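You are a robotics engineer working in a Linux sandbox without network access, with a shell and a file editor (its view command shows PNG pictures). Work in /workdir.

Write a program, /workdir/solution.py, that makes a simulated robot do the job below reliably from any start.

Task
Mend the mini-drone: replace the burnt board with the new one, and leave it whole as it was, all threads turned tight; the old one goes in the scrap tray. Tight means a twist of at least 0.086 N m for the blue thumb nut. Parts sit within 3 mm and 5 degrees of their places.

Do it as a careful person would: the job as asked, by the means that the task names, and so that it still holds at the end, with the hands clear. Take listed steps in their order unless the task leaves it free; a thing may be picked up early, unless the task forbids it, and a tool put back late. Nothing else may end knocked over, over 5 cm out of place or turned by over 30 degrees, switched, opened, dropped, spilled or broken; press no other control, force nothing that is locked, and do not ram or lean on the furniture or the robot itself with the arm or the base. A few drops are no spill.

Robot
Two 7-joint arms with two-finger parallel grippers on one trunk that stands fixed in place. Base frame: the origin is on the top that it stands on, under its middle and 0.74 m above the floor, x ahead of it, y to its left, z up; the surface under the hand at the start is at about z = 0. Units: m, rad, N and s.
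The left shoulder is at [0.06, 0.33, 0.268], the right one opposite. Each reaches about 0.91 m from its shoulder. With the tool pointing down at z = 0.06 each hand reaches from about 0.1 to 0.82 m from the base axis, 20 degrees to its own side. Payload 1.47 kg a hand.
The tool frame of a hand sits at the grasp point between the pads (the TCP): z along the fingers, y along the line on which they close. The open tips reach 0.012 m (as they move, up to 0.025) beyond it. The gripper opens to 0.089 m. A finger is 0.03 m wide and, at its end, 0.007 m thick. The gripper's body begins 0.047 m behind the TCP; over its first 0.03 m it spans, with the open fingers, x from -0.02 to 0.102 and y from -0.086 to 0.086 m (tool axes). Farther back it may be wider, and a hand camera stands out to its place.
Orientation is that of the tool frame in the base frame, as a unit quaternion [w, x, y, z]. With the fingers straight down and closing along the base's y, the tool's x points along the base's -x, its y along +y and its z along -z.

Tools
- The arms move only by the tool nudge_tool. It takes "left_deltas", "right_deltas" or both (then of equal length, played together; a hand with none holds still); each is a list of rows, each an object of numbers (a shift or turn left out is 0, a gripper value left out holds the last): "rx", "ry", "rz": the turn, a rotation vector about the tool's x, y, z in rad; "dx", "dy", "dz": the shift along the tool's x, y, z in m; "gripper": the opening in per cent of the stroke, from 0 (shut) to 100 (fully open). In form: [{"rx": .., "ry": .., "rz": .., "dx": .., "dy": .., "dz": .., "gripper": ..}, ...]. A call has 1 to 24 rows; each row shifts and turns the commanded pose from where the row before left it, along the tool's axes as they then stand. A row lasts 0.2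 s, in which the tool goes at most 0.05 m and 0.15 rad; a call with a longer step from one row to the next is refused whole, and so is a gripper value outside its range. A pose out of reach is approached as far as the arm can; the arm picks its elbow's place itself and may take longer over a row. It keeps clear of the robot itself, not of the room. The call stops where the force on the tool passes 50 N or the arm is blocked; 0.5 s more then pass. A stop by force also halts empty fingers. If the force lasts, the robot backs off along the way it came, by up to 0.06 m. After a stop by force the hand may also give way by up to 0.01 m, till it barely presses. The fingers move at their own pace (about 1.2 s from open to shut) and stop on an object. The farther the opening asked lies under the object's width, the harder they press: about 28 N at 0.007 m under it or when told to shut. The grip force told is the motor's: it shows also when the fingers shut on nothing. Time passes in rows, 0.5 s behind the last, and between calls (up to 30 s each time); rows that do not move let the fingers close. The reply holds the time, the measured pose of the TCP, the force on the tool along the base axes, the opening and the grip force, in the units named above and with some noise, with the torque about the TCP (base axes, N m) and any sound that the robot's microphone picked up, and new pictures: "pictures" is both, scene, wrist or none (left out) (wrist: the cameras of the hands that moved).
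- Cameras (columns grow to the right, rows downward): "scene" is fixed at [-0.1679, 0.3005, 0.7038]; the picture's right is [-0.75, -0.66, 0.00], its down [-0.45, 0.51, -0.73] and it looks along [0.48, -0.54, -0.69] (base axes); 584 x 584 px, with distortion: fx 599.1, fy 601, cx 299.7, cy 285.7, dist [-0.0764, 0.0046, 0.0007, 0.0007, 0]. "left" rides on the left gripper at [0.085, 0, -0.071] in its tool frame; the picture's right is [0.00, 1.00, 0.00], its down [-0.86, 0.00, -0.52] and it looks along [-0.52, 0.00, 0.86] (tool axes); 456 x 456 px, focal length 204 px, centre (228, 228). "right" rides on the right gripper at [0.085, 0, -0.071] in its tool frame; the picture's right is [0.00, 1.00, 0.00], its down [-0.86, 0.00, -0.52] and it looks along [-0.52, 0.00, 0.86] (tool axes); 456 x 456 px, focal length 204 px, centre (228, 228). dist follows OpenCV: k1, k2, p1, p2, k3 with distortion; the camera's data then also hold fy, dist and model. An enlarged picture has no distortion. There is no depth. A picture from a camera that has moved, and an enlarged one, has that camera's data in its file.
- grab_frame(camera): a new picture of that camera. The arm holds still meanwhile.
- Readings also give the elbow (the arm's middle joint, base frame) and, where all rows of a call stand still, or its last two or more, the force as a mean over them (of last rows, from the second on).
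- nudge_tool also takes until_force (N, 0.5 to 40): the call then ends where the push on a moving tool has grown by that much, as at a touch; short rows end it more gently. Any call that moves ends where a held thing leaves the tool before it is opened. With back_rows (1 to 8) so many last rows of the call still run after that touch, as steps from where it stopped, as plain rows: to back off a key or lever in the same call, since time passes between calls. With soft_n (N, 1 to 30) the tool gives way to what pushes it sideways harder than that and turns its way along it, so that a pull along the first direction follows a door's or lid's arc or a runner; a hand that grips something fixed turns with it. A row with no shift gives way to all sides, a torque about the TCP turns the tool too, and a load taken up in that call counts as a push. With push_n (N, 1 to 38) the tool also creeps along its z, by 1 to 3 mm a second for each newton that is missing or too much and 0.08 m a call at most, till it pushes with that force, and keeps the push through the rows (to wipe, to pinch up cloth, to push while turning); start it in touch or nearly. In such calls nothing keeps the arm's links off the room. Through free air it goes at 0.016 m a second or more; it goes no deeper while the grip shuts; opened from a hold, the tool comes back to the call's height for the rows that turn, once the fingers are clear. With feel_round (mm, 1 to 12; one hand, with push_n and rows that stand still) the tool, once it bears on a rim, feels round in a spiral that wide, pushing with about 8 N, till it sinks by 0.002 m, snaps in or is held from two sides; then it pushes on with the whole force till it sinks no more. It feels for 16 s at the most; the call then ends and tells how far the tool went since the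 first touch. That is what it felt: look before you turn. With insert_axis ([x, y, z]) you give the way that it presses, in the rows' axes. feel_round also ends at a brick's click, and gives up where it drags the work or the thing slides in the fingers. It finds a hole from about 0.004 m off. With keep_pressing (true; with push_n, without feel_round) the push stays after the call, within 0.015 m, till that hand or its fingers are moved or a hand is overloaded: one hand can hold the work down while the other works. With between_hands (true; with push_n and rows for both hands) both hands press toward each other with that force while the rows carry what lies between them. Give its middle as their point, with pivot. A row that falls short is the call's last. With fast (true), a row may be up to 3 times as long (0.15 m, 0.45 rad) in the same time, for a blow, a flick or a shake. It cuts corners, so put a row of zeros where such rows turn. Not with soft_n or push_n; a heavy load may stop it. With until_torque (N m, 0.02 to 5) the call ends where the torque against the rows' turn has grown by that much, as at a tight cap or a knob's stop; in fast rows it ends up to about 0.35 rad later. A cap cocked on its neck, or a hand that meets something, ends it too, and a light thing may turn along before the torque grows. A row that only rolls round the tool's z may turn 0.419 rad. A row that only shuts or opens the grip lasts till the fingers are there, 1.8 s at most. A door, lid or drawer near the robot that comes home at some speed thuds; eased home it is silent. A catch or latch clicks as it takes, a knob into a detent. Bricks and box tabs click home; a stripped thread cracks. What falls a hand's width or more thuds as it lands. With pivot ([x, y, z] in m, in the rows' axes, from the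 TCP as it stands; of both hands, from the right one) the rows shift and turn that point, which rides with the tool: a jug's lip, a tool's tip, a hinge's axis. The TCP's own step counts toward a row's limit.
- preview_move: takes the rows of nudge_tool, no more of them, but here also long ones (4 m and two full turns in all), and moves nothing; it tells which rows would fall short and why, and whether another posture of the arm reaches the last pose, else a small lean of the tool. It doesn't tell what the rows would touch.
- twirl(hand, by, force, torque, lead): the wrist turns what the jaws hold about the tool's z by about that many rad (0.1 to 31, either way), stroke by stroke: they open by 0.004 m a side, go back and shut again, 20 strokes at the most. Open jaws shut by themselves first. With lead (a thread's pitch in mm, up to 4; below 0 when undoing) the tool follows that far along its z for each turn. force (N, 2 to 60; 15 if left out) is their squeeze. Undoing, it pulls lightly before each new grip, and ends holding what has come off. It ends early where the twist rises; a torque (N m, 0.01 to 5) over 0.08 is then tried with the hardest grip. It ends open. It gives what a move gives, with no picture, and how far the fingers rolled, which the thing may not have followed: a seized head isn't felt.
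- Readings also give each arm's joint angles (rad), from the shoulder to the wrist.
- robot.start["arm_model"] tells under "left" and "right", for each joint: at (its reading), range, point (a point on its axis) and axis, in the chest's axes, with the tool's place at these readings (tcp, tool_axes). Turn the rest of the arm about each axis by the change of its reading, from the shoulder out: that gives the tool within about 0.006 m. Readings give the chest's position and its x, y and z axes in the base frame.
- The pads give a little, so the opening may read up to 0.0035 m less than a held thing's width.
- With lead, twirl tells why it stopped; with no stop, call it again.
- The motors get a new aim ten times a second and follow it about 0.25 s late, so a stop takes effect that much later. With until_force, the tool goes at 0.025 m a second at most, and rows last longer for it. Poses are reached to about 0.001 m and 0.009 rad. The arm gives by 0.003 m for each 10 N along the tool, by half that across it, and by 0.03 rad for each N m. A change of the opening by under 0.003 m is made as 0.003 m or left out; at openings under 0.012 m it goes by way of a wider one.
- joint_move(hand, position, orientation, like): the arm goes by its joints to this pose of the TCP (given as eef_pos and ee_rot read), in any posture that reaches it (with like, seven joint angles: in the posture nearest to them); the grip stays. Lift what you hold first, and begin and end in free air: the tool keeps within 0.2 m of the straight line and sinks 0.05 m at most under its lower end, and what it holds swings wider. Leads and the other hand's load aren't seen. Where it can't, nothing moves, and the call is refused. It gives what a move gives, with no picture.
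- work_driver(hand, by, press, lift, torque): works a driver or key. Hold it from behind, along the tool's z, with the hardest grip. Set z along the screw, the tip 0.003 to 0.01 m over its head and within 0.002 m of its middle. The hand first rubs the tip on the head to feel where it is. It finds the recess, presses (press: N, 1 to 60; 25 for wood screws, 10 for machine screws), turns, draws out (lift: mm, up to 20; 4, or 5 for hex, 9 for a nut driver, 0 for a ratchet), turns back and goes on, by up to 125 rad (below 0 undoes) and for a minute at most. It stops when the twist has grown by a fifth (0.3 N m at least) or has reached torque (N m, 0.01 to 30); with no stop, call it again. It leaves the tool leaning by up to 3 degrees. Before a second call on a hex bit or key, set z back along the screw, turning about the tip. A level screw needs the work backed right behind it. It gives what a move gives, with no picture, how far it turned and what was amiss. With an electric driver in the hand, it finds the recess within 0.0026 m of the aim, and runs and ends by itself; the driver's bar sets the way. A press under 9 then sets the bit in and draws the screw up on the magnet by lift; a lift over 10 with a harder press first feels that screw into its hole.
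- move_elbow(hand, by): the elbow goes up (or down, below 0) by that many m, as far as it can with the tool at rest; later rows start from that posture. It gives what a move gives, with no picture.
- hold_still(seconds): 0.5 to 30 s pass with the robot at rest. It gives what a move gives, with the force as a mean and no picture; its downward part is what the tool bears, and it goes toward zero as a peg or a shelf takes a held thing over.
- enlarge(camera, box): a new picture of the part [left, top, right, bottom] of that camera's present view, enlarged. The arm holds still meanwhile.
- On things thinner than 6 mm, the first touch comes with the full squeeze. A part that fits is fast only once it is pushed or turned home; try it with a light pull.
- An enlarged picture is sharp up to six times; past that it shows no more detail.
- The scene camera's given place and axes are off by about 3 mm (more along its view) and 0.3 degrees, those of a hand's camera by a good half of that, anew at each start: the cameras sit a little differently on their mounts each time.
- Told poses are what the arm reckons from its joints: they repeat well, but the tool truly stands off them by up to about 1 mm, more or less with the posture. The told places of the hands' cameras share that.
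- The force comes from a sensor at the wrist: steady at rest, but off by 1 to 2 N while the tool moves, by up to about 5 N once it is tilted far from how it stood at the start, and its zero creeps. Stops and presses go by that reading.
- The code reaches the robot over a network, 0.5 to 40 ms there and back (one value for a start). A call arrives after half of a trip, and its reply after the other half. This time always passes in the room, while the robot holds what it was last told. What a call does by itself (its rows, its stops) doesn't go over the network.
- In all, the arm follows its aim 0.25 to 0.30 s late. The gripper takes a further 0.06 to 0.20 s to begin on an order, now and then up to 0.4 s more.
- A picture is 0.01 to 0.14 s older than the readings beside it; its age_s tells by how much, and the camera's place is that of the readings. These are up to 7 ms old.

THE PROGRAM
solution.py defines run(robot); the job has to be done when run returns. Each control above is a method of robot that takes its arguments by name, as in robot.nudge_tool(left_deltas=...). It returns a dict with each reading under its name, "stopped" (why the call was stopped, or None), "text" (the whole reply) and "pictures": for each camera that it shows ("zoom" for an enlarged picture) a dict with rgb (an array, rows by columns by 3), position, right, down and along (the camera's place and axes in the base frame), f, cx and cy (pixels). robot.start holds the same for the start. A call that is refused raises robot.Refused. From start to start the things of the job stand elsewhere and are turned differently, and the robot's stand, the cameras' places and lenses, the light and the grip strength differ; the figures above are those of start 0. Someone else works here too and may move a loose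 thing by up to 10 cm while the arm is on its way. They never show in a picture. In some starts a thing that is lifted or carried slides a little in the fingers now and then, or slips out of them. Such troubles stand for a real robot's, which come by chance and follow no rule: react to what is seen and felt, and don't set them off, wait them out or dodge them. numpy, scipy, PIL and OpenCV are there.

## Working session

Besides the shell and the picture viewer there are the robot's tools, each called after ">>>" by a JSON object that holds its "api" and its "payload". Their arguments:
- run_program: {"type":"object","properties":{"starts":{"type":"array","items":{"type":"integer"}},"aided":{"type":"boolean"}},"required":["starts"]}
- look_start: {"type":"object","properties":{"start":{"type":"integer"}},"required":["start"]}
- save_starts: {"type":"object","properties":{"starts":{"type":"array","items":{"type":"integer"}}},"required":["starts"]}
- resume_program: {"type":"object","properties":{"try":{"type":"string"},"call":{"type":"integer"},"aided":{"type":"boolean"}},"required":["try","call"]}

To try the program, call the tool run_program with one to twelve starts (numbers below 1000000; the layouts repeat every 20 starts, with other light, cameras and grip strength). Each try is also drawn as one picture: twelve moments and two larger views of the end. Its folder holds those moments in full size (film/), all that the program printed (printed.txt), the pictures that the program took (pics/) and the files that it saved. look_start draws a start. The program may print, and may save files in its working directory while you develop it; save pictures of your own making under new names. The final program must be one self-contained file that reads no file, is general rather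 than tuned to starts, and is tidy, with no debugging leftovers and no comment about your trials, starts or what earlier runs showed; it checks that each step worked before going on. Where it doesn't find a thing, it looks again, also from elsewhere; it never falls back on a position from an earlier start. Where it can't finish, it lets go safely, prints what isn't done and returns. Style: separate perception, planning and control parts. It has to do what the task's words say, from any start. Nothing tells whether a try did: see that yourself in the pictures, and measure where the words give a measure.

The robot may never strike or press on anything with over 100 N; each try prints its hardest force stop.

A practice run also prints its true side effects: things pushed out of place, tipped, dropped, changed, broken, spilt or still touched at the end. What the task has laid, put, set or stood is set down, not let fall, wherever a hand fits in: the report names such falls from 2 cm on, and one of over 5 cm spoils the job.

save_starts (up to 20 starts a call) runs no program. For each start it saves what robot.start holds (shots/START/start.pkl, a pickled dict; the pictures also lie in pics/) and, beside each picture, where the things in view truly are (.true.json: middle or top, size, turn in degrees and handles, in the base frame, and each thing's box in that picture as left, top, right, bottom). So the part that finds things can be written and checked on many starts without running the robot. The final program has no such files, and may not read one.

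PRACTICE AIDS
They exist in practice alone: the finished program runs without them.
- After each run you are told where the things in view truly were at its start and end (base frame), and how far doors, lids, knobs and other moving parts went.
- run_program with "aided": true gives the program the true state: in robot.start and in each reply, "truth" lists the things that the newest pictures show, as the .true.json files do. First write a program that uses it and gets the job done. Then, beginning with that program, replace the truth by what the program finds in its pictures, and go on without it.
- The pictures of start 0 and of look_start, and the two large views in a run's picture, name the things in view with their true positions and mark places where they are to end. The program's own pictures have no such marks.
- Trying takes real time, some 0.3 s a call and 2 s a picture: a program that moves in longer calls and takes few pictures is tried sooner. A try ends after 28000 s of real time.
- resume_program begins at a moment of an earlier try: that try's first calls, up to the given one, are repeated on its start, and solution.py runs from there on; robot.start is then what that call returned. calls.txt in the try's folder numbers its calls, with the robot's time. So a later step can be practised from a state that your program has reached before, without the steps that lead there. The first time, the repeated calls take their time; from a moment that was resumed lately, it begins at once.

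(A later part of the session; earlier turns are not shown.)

```bash
cd /workdir && cat src/40_plan.py
```

```text
# ======================================================================================
# Planning
# ======================================================================================

MAST = np.array([0.0, 0.0])
LEFT_SHOULDER = np.array([0.06, 0.33])
RIGHT_SHOULDER = np.array([0.06, -0.33])
OPEN_AIR = np.array([0.32, 0.0])        # well clear of all three
CRUISE = 0.135            # height of the TCP at which hand and load pass over the work
REACH = 0.69              # from the shoulder, with the fingers pointing down
STROKE = 0.089
ROW_KEYS = ("dx", "dy", "dz", "rx", "ry", "rz")
FINGER_HALF_WIDTH, FINGER_THICKNESS = 0.015, 0.007
STEADYING_GAP, STEADYING_LEAN = 0.04, 0.65      # of the right hand while it holds the drone down
PITCH_RANGE = (-0.45, 1.1)      # of the tool, before the camera or the wrist comes too near the table
WRIST_SWEEP = 2.6         # to either side, in screwing strokes
CAMERA_BACK = box([0.102], (-0.03, 0.03), (-0.08, -0.047))
CAMERA_SWEEP = disc(0, 0, 0.11)
HAND_BODY = np.vstack([box(np.linspace(-0.02, 0.035, 3), np.linspace(-0.075, 0.075, 7), [-0.047]),
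                       box(np.linspace(0.055, 0.102, 3), np.linspace(-0.03, 0.03, 3), [-0.047]),
                       *[np.c_[disc(0, 0, 0.05, 8), np.full(8, z)] for z in (-0.08, -0.13, -0.18, -0.23)]])
WRIST_CAP = box((-0.05, 0, 0.05), (-0.05, 0, 0.05), [-0.09])


def tip_reach(opening):
    """How far the fingertips reach beyond the TCP."""
    return np.interp(opening, [0, 0.016, 0.034, 0.045, 0.06, 0.089], [0.0243, 0.0251, 0.0246, 0.0235, 0.0209, 0.0123])


def easy_yaw(place):
    """The yaw of the tool at which the wrist's last joint stands in the middle of its range."""
    return np.pi + np.arctan2(place[1] - LEFT_SHOULDER[1], place[0] - LEFT_SHOULDER[0])


def wrist_angle(frame):
    return wrap(tool_yaw(frame) - easy_yaw(frame[:3, 3]))


def rows_along(poses, stride=0.03, swing=0.145):
    """The rows that take the tool through the poses without winding the wrist past its ends."""
    rows = []
    for start, end in zip(poses, poses[1:]):
        yaws = [easy_yaw(frame[:3, 3]) + wrist_angle(frame) for frame in (start, end)]
        leans = [turn([0, 0, -yaw]) @ frame[:3, :3] for yaw, frame in zip(yaws, (start, end))]
        lean, way = turn_vector(leans[0].T @ leans[1]), end[:3, 3] - start[:3, 3]
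        count = int(max(np.linalg.norm(way) / stride, (abs(yaws[1] - yaws[0]) + np.linalg.norm(lean)) / swing)) + 1
        steps = [pose(start[:3, 3] + s * way, turn([0, 0, np.interp(s, [0, 1], yaws)]) @ leans[0] @ turn(s * lean))
                 for s in np.linspace(0, 1, count + 1)]
        for step in (inverse(a) @ b for a, b in zip(steps, steps[1:])):
            rows.append(dict(zip(ROW_KEYS, map(float, (*step[:3, 3], *turn_vector(step))))))
    return rows


def headroom(places, heights):
    """The height of the TCP at which the hand is free to turn at each of the places, among things that high."""
    return np.maximum(CRUISE, TABLE.read(heights, places[:, None, :2] + CAMERA_SWEEP).max(1) - 0.035)


def route(start, goal, heights):
    """Poses from start to goal: up, across where the hand is free to turn, and down."""
    def way_out(frame):
        above = raised(frame, max(0.0, cruise - frame[2, 3]))
        clear = above.copy()
        for column in (MAST, RIGHT_SHOULDER):
            clear[:2, 3] = column + (clear[:2, 3] - column) * max(1.0, 0.19 / flat_gap(clear[:2, 3], column))
        return [frame, above, clear]

    cruise = headroom(np.linspace(start[:3, 3], goal[:3, 3], 20), heights).max()
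    turning = np.linalg.norm(turn_vector(inverse(start) @ goal))
    if flat_gap(start[:2, 3], goal[:2, 3]) < 0.07 and turning < 0.35:
        top = max(start[2, 3], goal[2, 3])
        poses = [start, raised(start, top - start[2, 3]), raised(goal, top - goal[2, 3]), goal]
    else:
        poses = way_out(start) + way_out(goal)[::-1]
    return [start] + [a for a, b in zip(poses[1:], poses) if not np.allclose(a, b, atol=1e-3) and a is not goal] + [goal]


class Layout:
    """What a survey shows of the table: the tray, the pad, bare cells, and how high the rest may stand."""

    def __init__(self, views, drone):
        self.tray = self.pad = None
        self.renew(views)
        self.bare = bare_table(views, drone)
        known = TABLE.under(drone, 0.115, 0.115)
        for frame, half in ((self.pad, 0.057), (self.tray, 0.065)):
            if frame is not None:
                known |= TABLE.under(frame, half, half)
        bulky = cv2.morphologyEx((~self.bare & ~known).astype(np.uint8), cv2.MORPH_OPEN, TABLE.brush(0.065)) > 0
        far_edge = (TABLE.x > TABLE.x.max() - 0.01) & (np.abs(TABLE.y - drone[1, 3]) < 0.1)
        leaflet = np.cumsum(regions_with(bulky, far_edge) & (TABLE.x > drone[0, 3]), axis=1) > 0
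        self.bare &= ~leaflet
        self.depth = TABLE.depth_in(bulky | leaflet)
        rise = np.minimum(0.03 + LEAFLET_SLOPE * TABLE.grain * np.cumsum(leaflet, axis=1), LEAFLET_HEIGHT)
        self.leaflet = cv2.dilate(leaflet * rise, np.ones((round(0.09 / TABLE.grain), 1), np.uint8))
        unknown = np.clip(0.035 + 1.3 * self.depth, np.where(leaflet & (TABLE.y < 0.1), 0, 0.09), LEAFLET_HEIGHT)
        self.bulk = np.maximum(self.leaflet, (bulky | leaflet) * unknown)
        self.furnish(drone, [])

    def renew(self, views):
        trays = agreed([blobs(TABLE, view, 0.012, "red", 0.006, 0.02) for view in views])
        pads = agreed([blobs(TABLE, view, PAD_HEIGHT, "pink", 0.004, 0.011) for view in views])
        self.tray = trays[0][1] if trays else self.tray
        self.pad = pads[0][1] if pads else self.pad

    def furnish(self, drone, parts):
        """Work out the heights, and the room on the bare table, with the drone and these parts in their places."""
        blocks = [(TABLE.near(duct, DUCT_RADIUS + 0.003), DUCT_HEIGHT) for duct in carry(drone, DUCTS)]
        blocks.append((TABLE.under(drone, 0.046, 0.024), PLATE_Z))
        blocks += [(TABLE.near(stud, 0.005), PLATE_Z + STUD_HEIGHT) for stud in carry(drone, STUDS)]
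        for part in parts:
            size = np.full(3, part.width) if part.toppled else part.model.size
            blocks.append((TABLE.under(level(part.middle, yaw_of(part.pose)), *size[:2] / 2), part.middle[2] + size[2] / 2))
        if self.pad is not None:
            blocks.append((TABLE.under(self.pad, 0.045, 0.045), PAD_HEIGHT))
        if self.tray is not None:
            whole = TABLE.under(self.tray, 0.053, 0.053)
            blocks += [(whole, TRAY_FLOOR), (whole & ~TABLE.under(self.tray, 0.044, 0.044), TRAY.size[2])]
        self.things = np.max([cells * height for cells, height in blocks], axis=0)
        self.heights = np.maximum(self.things, self.bulk)
        self.free = self.bare & ~TABLE.near(drone[:2, 3], 0.11) & (TABLE.depth_in(self.things == 0) > 0.008)
        return self

    def grounds_near(self, point, radius):
        """The heights of what a thing may lie on there."""
        return np.unique(np.r_[0.0, self.things[TABLE.near(point, radius)]].round(3))

    def settled(self, frame):
        """The pose of a part that lies flat, set onto the table, the pad or the tray's floor if it is about that high."""
        grounds = self.grounds_near(frame[:2, 3], 0.01)
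        drop = min(frame[2, 3] - grounds[grounds < 0.01], key=abs)
        return raised(frame, -drop) if tilt_of(frame) < 0.01 and abs(drop) < 0.004 else frame

    def crowding(self, points):
        """How deep, in metres, these points of an arm may dip into what stands around."""
        dips = np.maximum(TABLE.read(self.heights, points) + 0.01 - points[:, 2], 0)
        return float(dips.sum() / 30 + dips.max() / 6)


def wrist_underside(frame):
    """Points under the left arm's wrist, which stands off the tool's axis toward the shoulder."""
    axis = frame[:3, 2]
    offset = np.cross(axis, np.cross(heading(easy_yaw(frame[:3, 3])), axis))
    return frame[:3, 3] - 0.247 * axis + 0.076 * offset / np.linalg.norm(offset) + WRIST_CAP


def awkwardness(frame, layout):
    """A cost for a pose of the tool: crowding, nearness to the robot's columns, an arm or a wrist near its ends."""
    body = carry(frame, HAND_BODY)
    crowding = layout.crowding(body) + 3 * layout.crowding(wrist_underside(frame))
    columns = sum(max(0.0, room - np.linalg.norm(body[:, :2] - column, axis=1).min())
                  for column, room in ((MAST, 0.1), (RIGHT_SHOULDER, 0.125)))
    wrist = abs(wrist_angle(frame))
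    stretch = max(0.0, flat_gap(carry(frame, [0, 0, -0.25]), LEFT_SHOULDER) - REACH)
    return 150 * crowding + 25 * columns + 30 * stretch + 0.05 * wrist + 20 * max(0.0, wrist - 2.7)


def by_cost(options):
    """The options of these (cost, option) pairs, cheapest first, without those that would surely hit something."""
    return [option for cost, option in sorted(options, key=lambda item: item[0]) if cost < 8]


def lookouts(point, yaw, layout):
    """Pairs of tool poses whose camera looks down on the point from two sides, best first."""
    options = []
    for swing, (cost, leads) in itertools.product(np.arange(-3, 5) * np.pi / 4,
                                                  ((0, (0.06, 0)), (0.6, (0, -0.055)), (1.2, (-0.05, -0.1)))):
        pair = [tool_pose(point + lead * heading(yaw + swing) + [0, 0, 0.11], yaw + swing) for lead in leads]
        options.append((cost + 0.15 * abs(swing) + max(awkwardness(frame, layout) for frame in pair), pair))
    return by_cost(options)


def fingertips(part):
    """Points on the ends of the fingers, from shut on the part to open around it."""
    sides = np.outer([1, -1], np.linspace(part.width / 2, part.opening / 2 + FINGER_THICKNESS, 3)).ravel()
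    return box(np.linspace(-FINGER_HALF_WIDTH, FINGER_HALF_WIDTH, 7), sides, [tip_reach(part.width)])


def footing(part, grip):
    """The table's pose in the tool frame when the load stands on it; one that is held askew is tipped up as far as it can be."""
    top = grip[:3, 2] * (-1 if part.face_down else 1)
    if top[2] < -0.8 or part.model is not NUT and abs(top[0]) < 0.25:
        return grip
    lean = np.arccos(-top[2]) * (1 if part.model is NUT else np.sign(top[0]))
    axes = (FINGERS_DOWN @ turn([0, np.clip(lean, *PITCH_RANGE), 0])).T
    middle = carry(grip, [0, 0, part.model.size[2] / 2])
    ends = np.vstack([carry(grip, part.corners()), fingertips(part)])
    return pose(middle - axes[:, 2] * ((middle - ends) @ axes[:, 2]).max(), axes)


def parking_poses(part, foot, yaw, layout, near, shunned):
    """Tool poses that stand the held part on bare table where it can be taken again, best first.

    They keep away from the (place, radius) pairs in shunned.
    """
    half_x, half_y, _ = part.model.size / 2
    retakes = [plain_grasp(part, np.eye(4), quarter) for quarter in (0, 2)]
    footprint = np.vstack([box(np.linspace(-half_x, half_x, 9), np.linspace(-half_y, half_y, 5), [0]),
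                           carry(inverse(foot), fingertips(part)), carry(retakes[0], fingertips(part))])
    free = np.all([layout.free] + [~TABLE.near(*circle) for circle in shunned], axis=0)
    usable = (free & (TABLE.y > -0.4) & TABLE.near(LEFT_SHOULDER, REACH) & ~TABLE.near(LEFT_SHOULDER, 0.24)
              & ~TABLE.near(MAST, 0.14) & ~TABLE.near(RIGHT_SHOULDER, 0.18))[::7, ::7]
    spots = np.c_[TABLE.x[::7, ::7][usable], TABLE.y[::7, ::7][usable], np.zeros(usable.sum())]
    room, climbs, options = TABLE.depth_in(free), headroom(spots, layout.leaflet) - CRUISE, []
    for swing in np.arange(-5, 7) * np.pi / 6:
        stand = level([0, 0, 0], yaw + swing - tool_yaw(inverse(foot)))
        margins = TABLE.read(room, spots[:, None] + carry(stand, footprint)).min(1)
        for spot, margin, climb in itertools.compress(zip(spots, margins, climbs), margins > 0.004):
            tool = shifted(stand @ inverse(foot), spot)
            cost = 0.1 * abs(swing) + 4 * flat_gap(spot, near) + 50 * max(0.0, 0.015 - margin) + 8 * climb
            cost += 8 * max(0.0, 0.2 - flat_gap(spot, MAST)) + 3 * max(0.0, flat_gap(spot, LEFT_SHOULDER) - 0.55)
            again = min(awkwardness(shifted(stand @ retake, spot), layout) for retake in retakes)
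            options.append((cost + 3 * max(awkwardness(tool, layout), again), tool))
    return by_cost(options)


def tray_poses(tray, grip, layout):
    """Tool poses that lay the held board on the tray's floor, the fingers clear of its rim."""
    options = []
    for quarter, along, across, pitch in itertools.product(range(4), (0, 0.02, -0.02), (0, 0.01, -0.01), (0, 0.25, -0.25)):
        square = level([*tray[:2, 3], TRAY_FLOOR], yaw_of(tray) + quarter * np.pi / 2)
        tool = square @ pose([along, across, 0.017 * abs(pitch)], turn([0, pitch, 0])) @ inverse(grip)
        options.append((10 * abs(along) + 30 * abs(across) + 3 * abs(pitch) + awkwardness(tool, layout), tool))
    return by_cost(options)


def steadying_poses(drone, layout, used):
    """Poses of the right tool with both fingertips on a duct's rim, leaning away from the nuts.

    Those on the right arm's side of the drone, and away from the poses used before, come first.
    """
    studs = carry(drone, STUDS)
    chord = np.sqrt(DUCT_RADIUS ** 2 - (STEADYING_GAP / 2 + FINGER_THICKNESS / 2) ** 2)
    options = []
    for duct, toward in itertools.product(carry(drone, DUCTS), np.radians(np.arange(-130, 41, 10))):
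        axes = turn([0, 0, toward + np.pi]) @ turn([0, -STEADYING_LEAN, 0]) @ FINGERS_DOWN
        touch = np.array([*duct[:2], DUCT_HEIGHT]) + chord * heading(toward)
        tool = pose(touch - axes @ [FINGER_HALF_WIDTH, 0, tip_reach(STEADYING_GAP)], axes)
        wrist = carry(tool, [0, 0, -0.25])
        near_nuts = 0.1 - ((touch - studs) @ heading(toward)).min()
        folded = max(0.0, 0.29 - flat_gap(wrist, RIGHT_SHOULDER)) + max(0.0, RIGHT_SHOULDER[1] - 0.05 - wrist[1])
        cost = 300 * layout.crowding(carry(tool, HAND_BODY)) + 30 * near_nuts + 20 * (folded + max(0.0, touch[1] - drone[1, 3]))
        options.append((cost + sum(flat_gap(tool[:2, 3], old[:2, 3]) < 0.03 for old in used), tool))
    return by_cost(options)


def plain_grasp(part, frame, quarter=0):
    """The tool square over the part, its fingertips a little above the part's underside."""
    return frame @ tool_pose([0, 0, part.tip_height + tip_reach(part.width)], quarter * np.pi / 2)


def mounted_grasps(part, layout):
    """Tool poses that take a part off the drone, best first."""
    tools = [plain_grasp(part, part.pose, quarter) for quarter in (part.quarters if part.model is NUT else (0, 2))]
    return by_cost([(awkwardness(tool, layout), tool) for tool in tools])


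def screwing_grasp(nut, wrist):
    return plain_grasp(nut, level(nut.pose[:3, 3], easy_yaw(nut.pose[:3, 3]) + wrist))


def free_sweep(nut, other):
    """The widest range of wrist angles round a nut in which the camera passes clear of the other tool's wrist."""
    def clear(wrist):
        corners = carry(inverse(other) @ screwing_grasp(nut, wrist), CAMERA_BACK)
        corners[:, 2] = np.maximum(corners[:, 2] + 0.077, 0)
        return np.linalg.norm(corners, axis=1).min() > 0.058

    runs = [list(run) for free, run in itertools.groupby(np.linspace(-WRIST_SWEEP, WRIST_SWEEP, 53), clear) if free]
    widest = max(runs, key=len)
    return widest[0], widest[-1]


def bite(part, tool, frame):
    """How much of the part's two sides the fingers would hold."""
    half, top = part.model.size[1] / 2, part.model.size[2]
    rim = carry(inverse(tool) @ frame, box(np.linspace(-half, half, 9), np.linspace(-half, half, 9), [top]))
    sides = [rim[(sign * rim[:, 1] > 0.6 * half) & (np.abs(rim[:, 0]) < FINGER_HALF_WIDTH)] for sign in (1, -1)]
    return min(np.clip(tip_reach(part.width) - side[:, 2], 0, top).mean() if len(side) else 0.0 for side in sides)


def off_the_ground(tool, part, layout):
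    """The tool drawn back till its fingertips are clear of all that lies under them."""
    points = carry(tool, fingertips(part))
    return tool @ pose([0, 0, max(0.0, (TABLE.read(layout.things, points) + 0.0015 - points[:, 2]).max()) / tool[2, 2]])


def grasps(part, layout):
    """Tool poses that take a loose part, best first.

    Where there is little room it is taken off its middle. A board that has to be turned over is taken
    with the camera down, so that the tool can tip it onto its edge.
    """
    frame, tip = part.pose, tip_reach(part.width)
    upright = level(frame[:3, 3], yaw_of(frame))
    tilt = turn_vector(frame[:3, :3] @ upright[:3, :3].T)
    offsets = {NUT: (0.01, -0.01), CANOPY: (0.024, -0.024)}.get(part.model, ())
    stances = [(0, pitch) for pitch in (0, 0.3, -0.3, 0.5, -0.5)] + [(along, 0) for along in offsets]
    if part.face_down:
        stances = [(-0.009, PITCH_RANGE[0]), (0, 0.3), (0, 0)]
    options = []
    for quarter, follow, (along, pitch) in itertools.product(part.quarters, (1, 0.5, 0) if tilt_of(frame) else (1,), stances):
        axes = turn(follow * tilt) @ plain_grasp(part, upright, quarter)[:3, :3] @ turn([0, pitch, 0])
        tool = off_the_ground(pose(carry(frame, [0, 0, part.tip_height]) + axes @ [along, 0, -tip], axes), part, layout)
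        cost = 1.5 * (part.model is BOARD and quarter % 2) + 2 * abs(pitch) + 70 * abs(along) + 0.3 * (1 - follow)
        cost += 4 * (part.face_down and pitch >= 0)
        options.append((cost + 600 * max(0.0, 0.0055 - bite(part, tool, frame)) + awkwardness(tool, layout), tool))
    return by_cost(options)


def righting_grasps(part, layout):
    """Tool poses that take a toppled part by the corner of the fingers that will be lowest, best first.

    A nut comes up in one go if its top faces the camera; any other hold only moves it on.
    """
    top = part.pose[:3, 2]
    on_side = top[2] > -0.7
    swings = (0, np.pi) + (0.3, -0.3) * (part.model is NUT) if on_side else np.arange(24) * np.pi / 12
    options = []
    for swing, along in itertools.product(swings, (0.007, 0.011)):
        tool = tool_pose(part.middle + [0, 0, tip_reach(part.width) - 0.006], np.arctan2(-top[1], -top[0]) + swing)
        clear = off_the_ground(tool @ pose([along, 0, 0]), part, layout)
        options.append((on_side * abs(swing) + 50 * along + 600 * (clear - tool)[2, 3] + awkwardness(clear, layout), clear))
    return by_cost(options)


def held_as(part, tool):
    """The part's pose in the tool frame once the jaws have centred and squared it."""
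    grip = inverse(tool) @ part.pose
    axis = grip[:3, np.argmax(np.abs(grip[1, :2]))]
    if part.model is NUT:
        axis = np.cross(grip[:3, 2], np.cross([0, 1, 0], grip[:3, 2]))
        side = axis / np.linalg.norm(axis)
        grip[:3, :2] = np.c_[np.cross(side, grip[:3, 2]), side]
        axis = side
    middle = carry(grip, [0, 0, part.model.size[2] / 2]) * [1, 0, 1]
    axes = turn(np.cross(axis, [0, np.sign(axis[1]), 0])) @ grip[:3, :3]
    return pose(middle - axes[:, 2] * part.model.size[2] / 2, axes)
```

```bash
cd /workdir && cat src/50_control.py src/60_bench.py
```

```text
# ======================================================================================
# Control
# ======================================================================================

GIVE = 0.0003             # metres that the arm yields along the tool for each newton
ROLL_ROW = 0.41           # the longest row that only rolls
SETTLE = [{}] * 4         # rows in which the arm comes to rest


def quaternion(frame):
    x, y, z, w = map(float, Rotation.from_matrix(frame[:3, :3]).as_quat())
    return [w, x, y, z]


def jaws(opening):
    return {"gripper": float(np.clip(100 * opening / STROKE, 0, 100))}


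def rolls(angle, most=ROLL_ROW):
    count = int(abs(angle) / most) + 1
    return [{"rz": float(angle / count)}] * count


def after(frame, rows):
    """The pose that the rows lead to."""
    for row in rows:
        step = [row.get(key, 0) for key in ROW_KEYS]
        frame = frame @ pose(step[:3], turn(step[3:]))
    return frame


class Helper:
    """The right arm. It keeps out of the way, except while it holds the drone down."""

    RESTS = ((pose([0.298, -0.33, 0.87], turn([0, 1.8, 0]) @ turn([0, 0, np.pi])), [0, -0.7, 0, 1.3, 0, 1.2, 0]),
             (tool_pose([0.36, -0.36, 0.58], -0.5), [0, -0.2, 0, 1.2, 0, 2.2, -2.7]))
    AT_WORK = [0.1, -0.3, 0, 2.5, 0.5, 1.3, 0.7]
    HOVER = 0.12

    def __init__(self, robot):
        self.robot = robot
        self.tool = None                    # its pose on the drone, while it is at work there
        self.height = 0.0                   # over that pose
        self.used = []                      # the poses in which it has held the drone so far
        self.stowed = False

    def swing(self, frame, joints):
        """Move by the joints; tells whether the arm could."""
        try:
            self.robot.joint_move(hand="right", position=frame[:3, 3].tolist(), orientation=quaternion(frame), like=joints)
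        except self.robot.Refused:
            return False
        return True

    def sink(self, by, stride, first=(), **options):
        """Go straight down, or up; gives why the move was stopped, if it was."""
        count = int(abs(by) / stride) + 1
        row = dict(zip(ROW_KEYS[:3], (-self.tool[2, :3] * by / count).tolist()))
        reply = self.robot.nudge_tool(right_deltas=[*first, *[row] * count], **options)
        self.height = reply["right_eef_pos"][2] - self.tool[2, 3]
        return reply["stopped"]

    def hold_down(self, poses):
        """Press on the drone, at the first of the poses that the arm can take."""
        self.stowed = False
        self.tool = next((tool for tool in poses if self.swing(raised(tool, self.HOVER), self.AT_WORK)), None)
        if self.tool is None:
            raise Setback("the right hand can't reach the drone")
        self.used.append(self.tool)
        self.sink(self.HOVER - 0.025, 0.02, first=[jaws(STEADYING_GAP)], until_force=8)
        if not self.sink(self.height + 0.006, 0.0015, until_force=3) or abs(self.height) > 0.005:
            raise Setback("the right hand didn't meet the drone's rim")
        reply = self.robot.nudge_tool(right_deltas=[{}] * 6, push_n=10, keep_pressing=True,
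                                      insert_axis=(-self.tool[2, :3]).tolist())
        if reply["right_eef_pos"][2] < self.tool[2, 3] - 0.006:
            raise Setback("the right hand slid off the drone's rim")

    def stow(self):
        """Lift the hand off, and point the arm upward, clear of the left arm's ways."""
        if self.tool is not None:
            self.sink(self.height - self.HOVER, 0.02)
            self.tool = None
        self.stowed = self.stowed or any(self.swing(frame, joints) for frame, joints in self.RESTS)
        if not self.stowed:
            raise Trouble("the right arm can't be moved out of the way")


class Hand:
    """The left arm, its gripper and its camera.

    The joints move in coarse steps, so the measured pose scatters round the commanded one,
    from which all rows start. Both are kept: pose and aim.
    """

    JOINT_END = 2.85                        # of the wrist's last joint
    USUAL = [0.9, 0.1, 0, 1.8, 0, 1.3, 0]   # the joints with the fingers pointing down in the open air

    def __init__(self, robot):
        self.robot = robot
        self.mount = np.zeros(6)
        self.load = None                    # the part that it holds,
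        self.grip = None                    # that part's pose in the tool frame,
        self.grip_seen = None               # and that pose as the camera last saw it
        self.obstacles = np.zeros(TABLE.x.shape)        # heights of what stands taller than the work
        self.zero = 0.0                     # the upward force that the sensor tells with nothing in the hand
        self.tare()
        self.aim = self.pose
        self.lens = View(robot.grab_frame(camera="left")["pictures"]["left"])
        self.lens_place = inverse(self.pose) @ self.lens.told

    def note(self, reply):
        w, x, y, z = reply["left_ee_rot"]
        self.pose = pose(reply["left_eef_pos"], Rotation.from_quat([x, y, z, w]).as_matrix())
        self.width = reply["left_grip_width"]
        self.joint = reply["left_joint angles"][6]
        return reply

    def play(self, rows, **options):
        """Run the rows; gives why they were stopped, if they were."""
        for first in range(0, len(rows), 24):
            reply = self.note(self.robot.nudge_tool(left_deltas=rows[first:first + 24], **options))
            stopped = reply["stopped"]
            self.aim = self.pose if stopped or "out of reach" in reply["text"] else after(self.aim, rows[first:first + 24])
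            if self.load and (self.width < self.load.width - 0.005 or "left the tool" in (stopped or "")):
                part, self.load = self.load, None
                part.state, part.pose = ASTRAY, level([*self.pose[:2, 3], 0], yaw_of(self.pose @ self.grip))
                raise Setback(f"the {part.name} slipped out of the fingers")
            if stopped:
                return stopped
        return None

    def weight(self):
        """Come to rest; gives how much more the tool bears than at the last tare."""
        reply = self.note(self.robot.hold_still(seconds=0.5))
        return self.zero - reply.get("left_mean force", reply["left_ft_force"])[2]

    def tare(self):
        self.zero -= self.weight()

    def rows_in_reach(self, rows):
        """How many of the rows the arm can follow."""
        short = re.search(r"fall short: rows? (\d+)", self.robot.preview_move(left_deltas=rows)["text"])
        return int(short.group(1)) - 1 if short else len(rows)

    def can_reach(self, *poses):
        rows = rows_along(route(self.aim, poses[0], self.obstacles) + list(poses[1:]), stride=0.2, swing=0.7)
        return len(rows) <= 24 and self.rows_in_reach(rows) == len(rows)

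    def go(self, goal, within=0.004):
        """Move through free air."""
        poses = route(self.aim, goal, self.obstacles)
        for _ in range(2):
            stopped = self.play(rows_along(poses, stride=0.025 if self.load else 0.035) + SETTLE)
            miss = inverse(self.aim) @ self.pose
            gap = np.linalg.norm(miss[:3, 3]) + 0.05 * np.linalg.norm(turn_vector(miss))
            trust = 0.25 if gap < 0.002 else 1.0
            self.aim = self.aim @ pose(trust * miss[:3, 3], turn(trust * turn_vector(miss)))
            short = np.linalg.norm(self.aim[:3, 3] - goal[:3, 3])
            if stopped or short > 0.04:
                break
            if short < (0.001 if within < 0.01 else within):
                return
            poses = [self.aim, goal]
        if stopped or short > within:
            raise Setback(f"the arm didn't get through: {stopped or 'out of reach'}")

    def shift(self, by, stride=0.02):
        self.play(rows_along([self.aim, shifted(self.aim, by)], stride) + [{}])

    def rise(self, height):
        """Go up to that height; from under the other arm's shoulder, out first."""
        for _ in range(3):
            self.shift([0, 0, max(0.0, height - self.pose[2, 3])], stride=0.012)
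            if self.pose[2, 3] > height - 0.005:
                return
            outward = OPEN_AIR - self.pose[:2, 3]
            self.feel(0.04 * heading(np.arctan2(outward[1], outward[0])), force=6, stride=0.005)

    def feel(self, by, force=3.0, stride=0.0015):
        """Move slowly by that much, or till something is touched; tells which."""
        start, along = self.aim, np.divide(by, np.linalg.norm(by))
        if not self.play(rows_along([start, shifted(start, by)], stride), until_force=force):
            return False
        self.aim = shifted(start, along * ((self.pose - start)[:3, 3] @ along))
        return True

    def open(self, opening):
        self.load = None
        if abs(self.width - opening) > 0.002:
            self.play([jaws(opening)])

    def shut_on(self, part):
        """Close the fingers; tells whether they hold something of the part's width."""
        self.play([jaws(0)])
        return -0.004 < self.width - part.width < 0.0025

    def take(self, part, grip):
        part.state, self.load, self.grip, self.grip_seen = HELD, part, grip, None

    def pull(self):
        """Lift what is gripped a little and set it back; gives the weight on the tool while it was up."""
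        self.play([{"dz": -0.002}] * 2 + SETTLE)
        weight = self.weight()
        self.play([{"dz": 0.002}] * 2)
        return weight

    def twirl(self, torque):
        """Turn forward with the hardest grip; tells whether the twist rose to that torque."""
        reply = self.note(self.robot.twirl(hand="left", by=1.0, force=60, torque=torque, lead=PITCH / MM))
        self.aim = self.pose
        return "rose" in reply["text"]

    def meets(self, torque):
        """Roll forward slowly; tells whether what is gripped resists with that twist."""
        return "torque" in (self.play(rolls(0.6, 0.03), until_torque=torque) or "")

    def roll_room(self, low, high):
        """The part of that range of wrist angles through which the tool can roll from here."""
        back, forth = (min(0.24 * max(0, self.rows_in_reach([{"rz": sign * 0.24}] * 24) - 1), self.JOINT_END + sign * self.joint)
                       for sign in (-1, 1))
        return max(low, wrist_angle(self.aim) - forth), min(high, wrist_angle(self.aim) + back)

    def roll_to(self, wrist, opening):
        """Open the fingers and roll the tool to that wrist angle, which falls as the tool rolls forward."""
        self.play([jaws(opening)] + rolls(wrist_angle(self.aim) - wrist))

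    def raise_elbow(self):
        """Undo the sinking of the elbow that long rolls bring about."""
        self.note(self.robot.move_elbow(hand="left", by=0.2))

    def unwind(self):
        """Go back to the usual posture, in the open air above all that stands on the table."""
        place = [*OPEN_AIR, 0.33]
        self.play(rows_along([self.aim, raised(self.aim, max(0.0, 0.2 - self.aim[2, 3])), pose(place, self.aim[:3, :3])]))
        if self.pose[2, 3] > 0.3:
            self.note(self.robot.joint_move(hand="left", position=place, like=self.USUAL,
                                            orientation=quaternion(tool_pose(place, easy_yaw(place)))))
            self.aim = self.pose

    def hidden(self, with_load):
        """Boxes around the fingers and the load, which the camera can't see through."""
        inner, tip = self.width / 2 - 0.0007, tip_reach(self.width)
        boxes = [box((-0.016, 0.016), (side * inner, side * (inner + spread)), heights)
                 for side in (1, -1) for spread, heights in ((0.012, (-0.02, tip)), (0.045, (-0.05, -0.01)))]
        boxes.append(box((-0.02, 0.035), (-0.09, 0.09), (-0.07, -0.045)))
        if self.load and with_load:
            boxes.append(carry(self.grip, self.load.corners(0.002)))
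        return [carry(self.pose, corners) for corners in boxes]

    def view_of(self, picture, past_load=True):
        view = View(picture, self.mount)
        self.pose = view.told @ inverse(self.lens_place)
        view.hide(self.hidden(past_load))
        return view

    def look_around(self):
        return self.view_of(self.robot.grab_frame(camera="left")["pictures"]["left"])

    def look_at(self, point, field, past_load=True):
        """An enlarged picture that shows about field metres around the point."""
        local = carry(inverse(self.pose @ self.lens_place), point)
        side = self.lens.rgb.shape[0]
        size = int(np.clip(self.lens.focal[0] * field / local[2], side / 6, side))
        middle = self.lens.centre + self.lens.focal * local[:2] / local[2]
        left, top = np.clip(middle - size / 2, 0, side - size).astype(int).tolist()
        picture = self.robot.enlarge(camera="left", box=[left, top, left + size, top + size])["pictures"]["zoom"]
        return self.view_of(picture, past_load)



# ======================================================================================
# Tracking
# ======================================================================================

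SURVEYS = ((([0.30, -0.05, 0.33], 0.5 * np.pi), ([0.33, -0.08, 0.33], np.pi)),
           (([0.20, 0.05, 0.24], 0.75 * np.pi), ([0.40, 0.05, 0.30], 0.5 * np.pi), ([0.34, -0.25, 0.28], 1.25 * np.pi)))


class Bench:
    """Keeps track of the things on the table, by looking at them with the hand camera."""

    def __init__(self, hand):
        self.hand = hand
        self.drone, self.layout = None, None
        self.nuts = [Part(f"{name} nut", NUT, 0.0024, 0.010, 0.008, seat=stud + [0, 0, CANOPY.size[2]])
                     for name, stud in zip(("first", "second"), STUDS)]
        self.canopy = Part("canopy", CANOPY, 0.006, 0.013, STUD_HEIGHT)
        self.old_board = Part("burnt board", BOARD, 0.0018, 0.012, PIN_HEIGHT, burnt=True)
        self.new_board = Part("new board", BOARD, 0.0018, 0.012, PIN_HEIGHT, burnt=False, state=ASIDE)
        self.plate = Part("drone", PLATE)
        self.parts = [self.canopy, self.old_board, self.new_board, self.plate, *self.nuts]

    def others(self, part=None):
        """The parts whose places are known, but for that one."""
        return [other for other in self.parts if other not in (part, self.plate)
                and other.state not in (HELD, ASTRAY) and other.pose is not None]

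    def around(self, part=None):
        """The layout as it is now, without that part."""
        return self.layout.furnish(self.drone, self.others(part))

    def survey(self, stations=SURVEYS[0]):
        """Wide pictures from above: they give the layout and the drone's rough place."""
        views = []
        self.hand.open(STROKE)
        for place, yaw in stations:
            self.hand.go(tool_pose(place, yaw))
            views.append(self.hand.look_around())
        where = ~TABLE.near(MAST, 0.12) & ~TABLE.near(RIGHT_SHOULDER, 0.13)
        if self.drone is not None:
            where &= TABLE.near(self.drone[:2, 3], 0.15)
        found = agreed([sightings(TABLE, view, DRONE, 0.0, where) for view in views])
        if not found:
            raise Setback("the drone isn't in view")
        place, yaw = found[0][1][:3, 3], yaw_of(found[0][1])
        before = np.pi if self.drone is None else yaw_of(self.drone)
        self.put_drone(level(place, before + wrap(4 * (yaw - before)) / 4))      # the ducts look alike each quarter turn
        if self.layout is None:
            self.layout = Layout(views, self.drone)
            self.hand.obstacles = self.layout.leaflet
        elif stations is SURVEYS[0] or self.layout.tray is None:
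            self.layout.renew(views)
        return views

    def put_drone(self, frame):
        """Note the drone's place. Its frame keeps pointing the way it did."""
        yaw = yaw_of(frame)
        if np.cos(yaw - (np.pi if self.drone is None else yaw_of(self.drone))) < 0:
            yaw += np.pi
        self.drone = level([*frame[:2, 3], PLATE_Z], yaw)
        for part in self.parts:
            if part.mounted:
                part.pose = raised(self.drone @ part.seat, part.rise)

    def guesses(self, part):
        """Places to look for a part: where it was last seen and near there, then, with the hand free, what surveys show."""
        yaw = 0.0 if part.pose is None else yaw_of(part.pose)
        if part.pose is not None:
            yield level(part.middle - part.model.size * [0, 0, 0.5], yaw)
        if part.fallen_board:
            yield from (level([*place, 0], yaw) for place in self.colours_near(part))
        for stations in () if self.hand.load else SURVEYS:
            views = self.survey(stations)
            if part.mounted:
                yield part.pose
            else:
                yield from (level(place, yaw) for place in self.candidates(views, part))

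    def hide_others(self, views, part):
        for view in views:
            view.hide([carry(other.pose, other.corners(0.005)) for other in self.others(part)])
        return views

    def colours_near(self, part):
        """The nearest places to where a board fell that show its green and blue, however it lies or stands."""
        views = self.hide_others(self.look_down(np.r_[part.pose[:2, 3], 0.12], 0.2), part)
        grid = patch(part.pose[:2, 3], 0.16, 0.8 * MM)
        found = agreed([blobs(grid, view, 0.015, "green or blue", 0.00005, 0.002, gaps=0.02) for view in views])
        return by_cost([(flat_gap(frame[:2, 3], part.pose[:2, 3]), frame[:2, 3]) for _, frame in found
                        if not TABLE.read(self.layout.bulk, frame[:2, 3])])[:3]

    def candidates(self, views, part):
        """The likeliest places of a loose part in wide pictures: on the table or, if it has fallen, on the drone."""
        middle = self.drone[:2, 3]
        found = agreed([sightings(TABLE, view, part.model, 0.002, self.layout.depth < 0.02) for view in views])
        found = [(score * (0.4 if flat_gap(frame[:2, 3], middle) < 0.1 else 1), frame) for score, frame in found
                 if part.state == ASTRAY or not TABLE.read(TABLE.under(self.drone, 0.085, 0.085), frame[:2, 3])]
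        if part.state == ASTRAY:
            grid = patch(middle, 0.16, TABLE.grain)
            found += agreed([sightings(grid, view, part.model, PLATE_Z, grid.near(middle, 0.12)) for view in views])
        known = [other.pose[:2, 3] for other in self.others(part) if other.model in (part.model, NUT)]
        return by_cost([(-score, frame[:3, 3]) for score, frame in found if flat_gap(frame[:2, 3], MAST) > 0.05
                        and all(flat_gap(frame[:2, 3], place) > 0.015 for place in known)])[:4]

    def look_down(self, point, field, yaw=None):
        """Close pictures from above: from two places, or with a load in the hand from one."""
        pairs = lookouts(point, tool_yaw(self.hand.pose) if yaw is None else yaw, self.layout)
        for pair in pairs[:12]:
            stops = pair[:1] if self.hand.load else pair
            if self.hand.can_reach(*stops):
                views = []
                for stop in stops:
                    self.hand.go(stop, within=0.03)
                    views.append(self.hand.look_at(point, field))
                return views
        return []

    def find(self, part, yaw=None):
        """Measure a part's pose, searching for it if it has gone. Gives the pictures."""
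        for guess in self.guesses(part):
            field = 0.13 if part.mounted else part.model.size[0] + (0.07 if part.state == ASTRAY else 0.05)
            views = self.look_down(guess[:3, 3] + part.model.size * [0, 0, 0.5], field, yaw)
            if part.mounted:
                frame = recognise(views, part, guess, LYING)
            else:
                frame = recognise(views, part, guess, FREE, self.around(part).grounds_near(guess[:2, 3], 0.03))
            if frame is None and views and part.fallen_board:
                frame = board_on_edge(self.hide_others(views, part), guess)
            if frame is not None and not any(other.model is part.model and flat_gap(frame[:2, 3], other.pose[:2, 3]) < 0.008
                                             and not part.mounted for other in self.others(part)):
                part.pose = frame if part.mounted else self.layout.settled(frame)
                part.face = part.model if part.toppled else face_seen(views, part, frame)
                return views
        raise Setback(f"the {part.name} isn't in view")

    def find_drone(self, yaw=None):
        """Measure the drone's pose by the uppermost part on its plate. Gives the pictures."""
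        top = next(part for part in self.parts if part.mounted)
        views = self.find(top, yaw)
        frame = top.pose
        if self.hand.mount.any():
            frame = fit(views, top.model, level([*frame[:2, 3], PLATE_Z], yaw_of(frame)), AT_HEIGHT)[0]
        if top is not self.canopy and top is not self.new_board:
            top.seat = self.new_board.seat = np.eye(4) if np.cos(yaw_of(frame) - yaw_of(self.drone)) > 0 else HALF_TURN
        self.put_drone(frame)
        return views

    def find_tray(self):
        """Measure the tray's pose."""
        rough = self.layout.tray
        views = self.look_down(rough[:3, 3] + [0, 0, 0.02], 0.16) if rough is not None else []
        if views:
            tray, share = fit(views, TRAY, level([*rough[:2, 3], 0], yaw_of(rough)), AT_HEIGHT, reach=8 * MM)
            if share > 0.35:
                return tray
        raise Setback("the scrap tray isn't in view")

    def in_tray(self, part):
        """Whether the part is seen to lie inside the tray."""
        self.find(part)
        return np.all(np.abs(inverse(self.find_tray()) @ part.pose)[:3, 3] < [0.04, 0.04, 0.014])

    def calibrate(self):
        """Correct the hand camera's mount from pictures of the canopy all round."""
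        hand, canopy = self.hand, self.canopy
        views = self.find_drone()
        middle = carry(canopy.pose, [0, 0, 0.02])
        for swing in (0.5, 0, -0.5):
            stop = tool_pose(middle + [0, 0, 0.075], easy_yaw(middle) + swing * np.pi)
            hand.go(stop)
            views.append(hand.look_at(middle, 0.11))
        frames = [recognise([view], canopy, canopy.pose, LYING) for view in views]
        if any(frame is None for frame in frames):
            raise Setback("the canopy isn't in every picture")
        place, mount = mount_from(views, frames, PLATE_Z)
        views[0].correct(mount)
        frame, _ = fit(views, CANOPY, level(place, yaw_of(frames[0])), AT_HEIGHT, with_mount=True)
        if np.mean([support([view], CANOPY, frame) for view in views]) < 0.7:
            raise Setback("the pictures of the canopy don't agree")
        hand.mount = views[0].mount
        self.put_drone(frame)

    def confirm(self, part):
        """One more picture of a part, from just above it; gives how it has to be moved to fit that picture."""
        if part.fallen_board and part.toppled:
            return np.eye(4)
        view = self.hand.look_at(carry(part.pose, [0, 0, 0.006]), part.model.size[0] + 0.03)
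        frame, share = fit([view], part.face, part.pose, AT_HEIGHT * [1, 1, 1, 1, 1, 1e-3 if part.model is NUT else 1])
        if share < 0.5:
            raise Setback(f"the {part.name} isn't where it was")
        change, part.pose = frame @ inverse(part.pose), frame
        return change

    def check_grip(self):
        """See whether the load has slid in the fingers since the last look; gives by how much."""
        hand, model = self.hand, self.hand.load.face
        grip = hand.grip if hand.grip_seen is None else hand.grip_seen
        view = hand.look_at(carry(hand.pose @ grip, [0, 0, 0.006]), model.size[0] + 0.03, past_load=False)
        guess = hand.pose @ grip
        fits = [fit([view], model, hand.pose @ shifted(grip, [0, 0, sunk]), IN_JAWS, 4 * MM, hand.pose[:3, :3])
                for sunk in (0, 0.004, 0.008)]
        frame, share = max(fits, key=lambda found: found[1] + 0.05 * (found is fits[0]))
        if share < (0.35 if model is NUT else 0.45):
            return np.inf
        corners = box(*[(-0.5, 0.5)] * 2, [0.5]) * model.size * (0.1 if model is NUT else 1)
        slid = np.abs(view.project(carry(frame, corners)) - view.project(carry(guess, corners))).mean(0).max()
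        slid *= view.grain_at(frame[:3, 3]) * (hand.grip_seen is not None)
        if slid > 0.4 * MM:
            hand.grip = inverse(hand.pose) @ frame @ inverse(hand.grip_seen) @ hand.grip
        if slid > 0.4 * MM or hand.grip_seen is None:
            hand.grip_seen = inverse(hand.pose) @ frame
        return slid

    def seat_error(self, part):
        """How a part that was put on stands against its place: sideways, in height and in angle."""
        seat = self.drone @ part.seat
        views = self.look_down(carry(seat, [0, 0, part.model.size[2] / 2]), 0.11 if part is self.canopy else 0.09)
        frame = recognise(views, part, part.pose, LYING if part.model is NUT else FREE)
        if frame is None:
            return np.inf, np.inf, np.inf
        part.pose = frame
        if part.model is NUT:
            base, share = fit(views, CANOPY, self.drone, LYING)
            seat = base @ part.seat if share > 0.4 else seat
        error = inverse(seat) @ frame
        return np.hypot(*error[:2, 3]), error[2, 3], 0.0 if part.model is NUT else np.linalg.norm(turn_vector(error))
```

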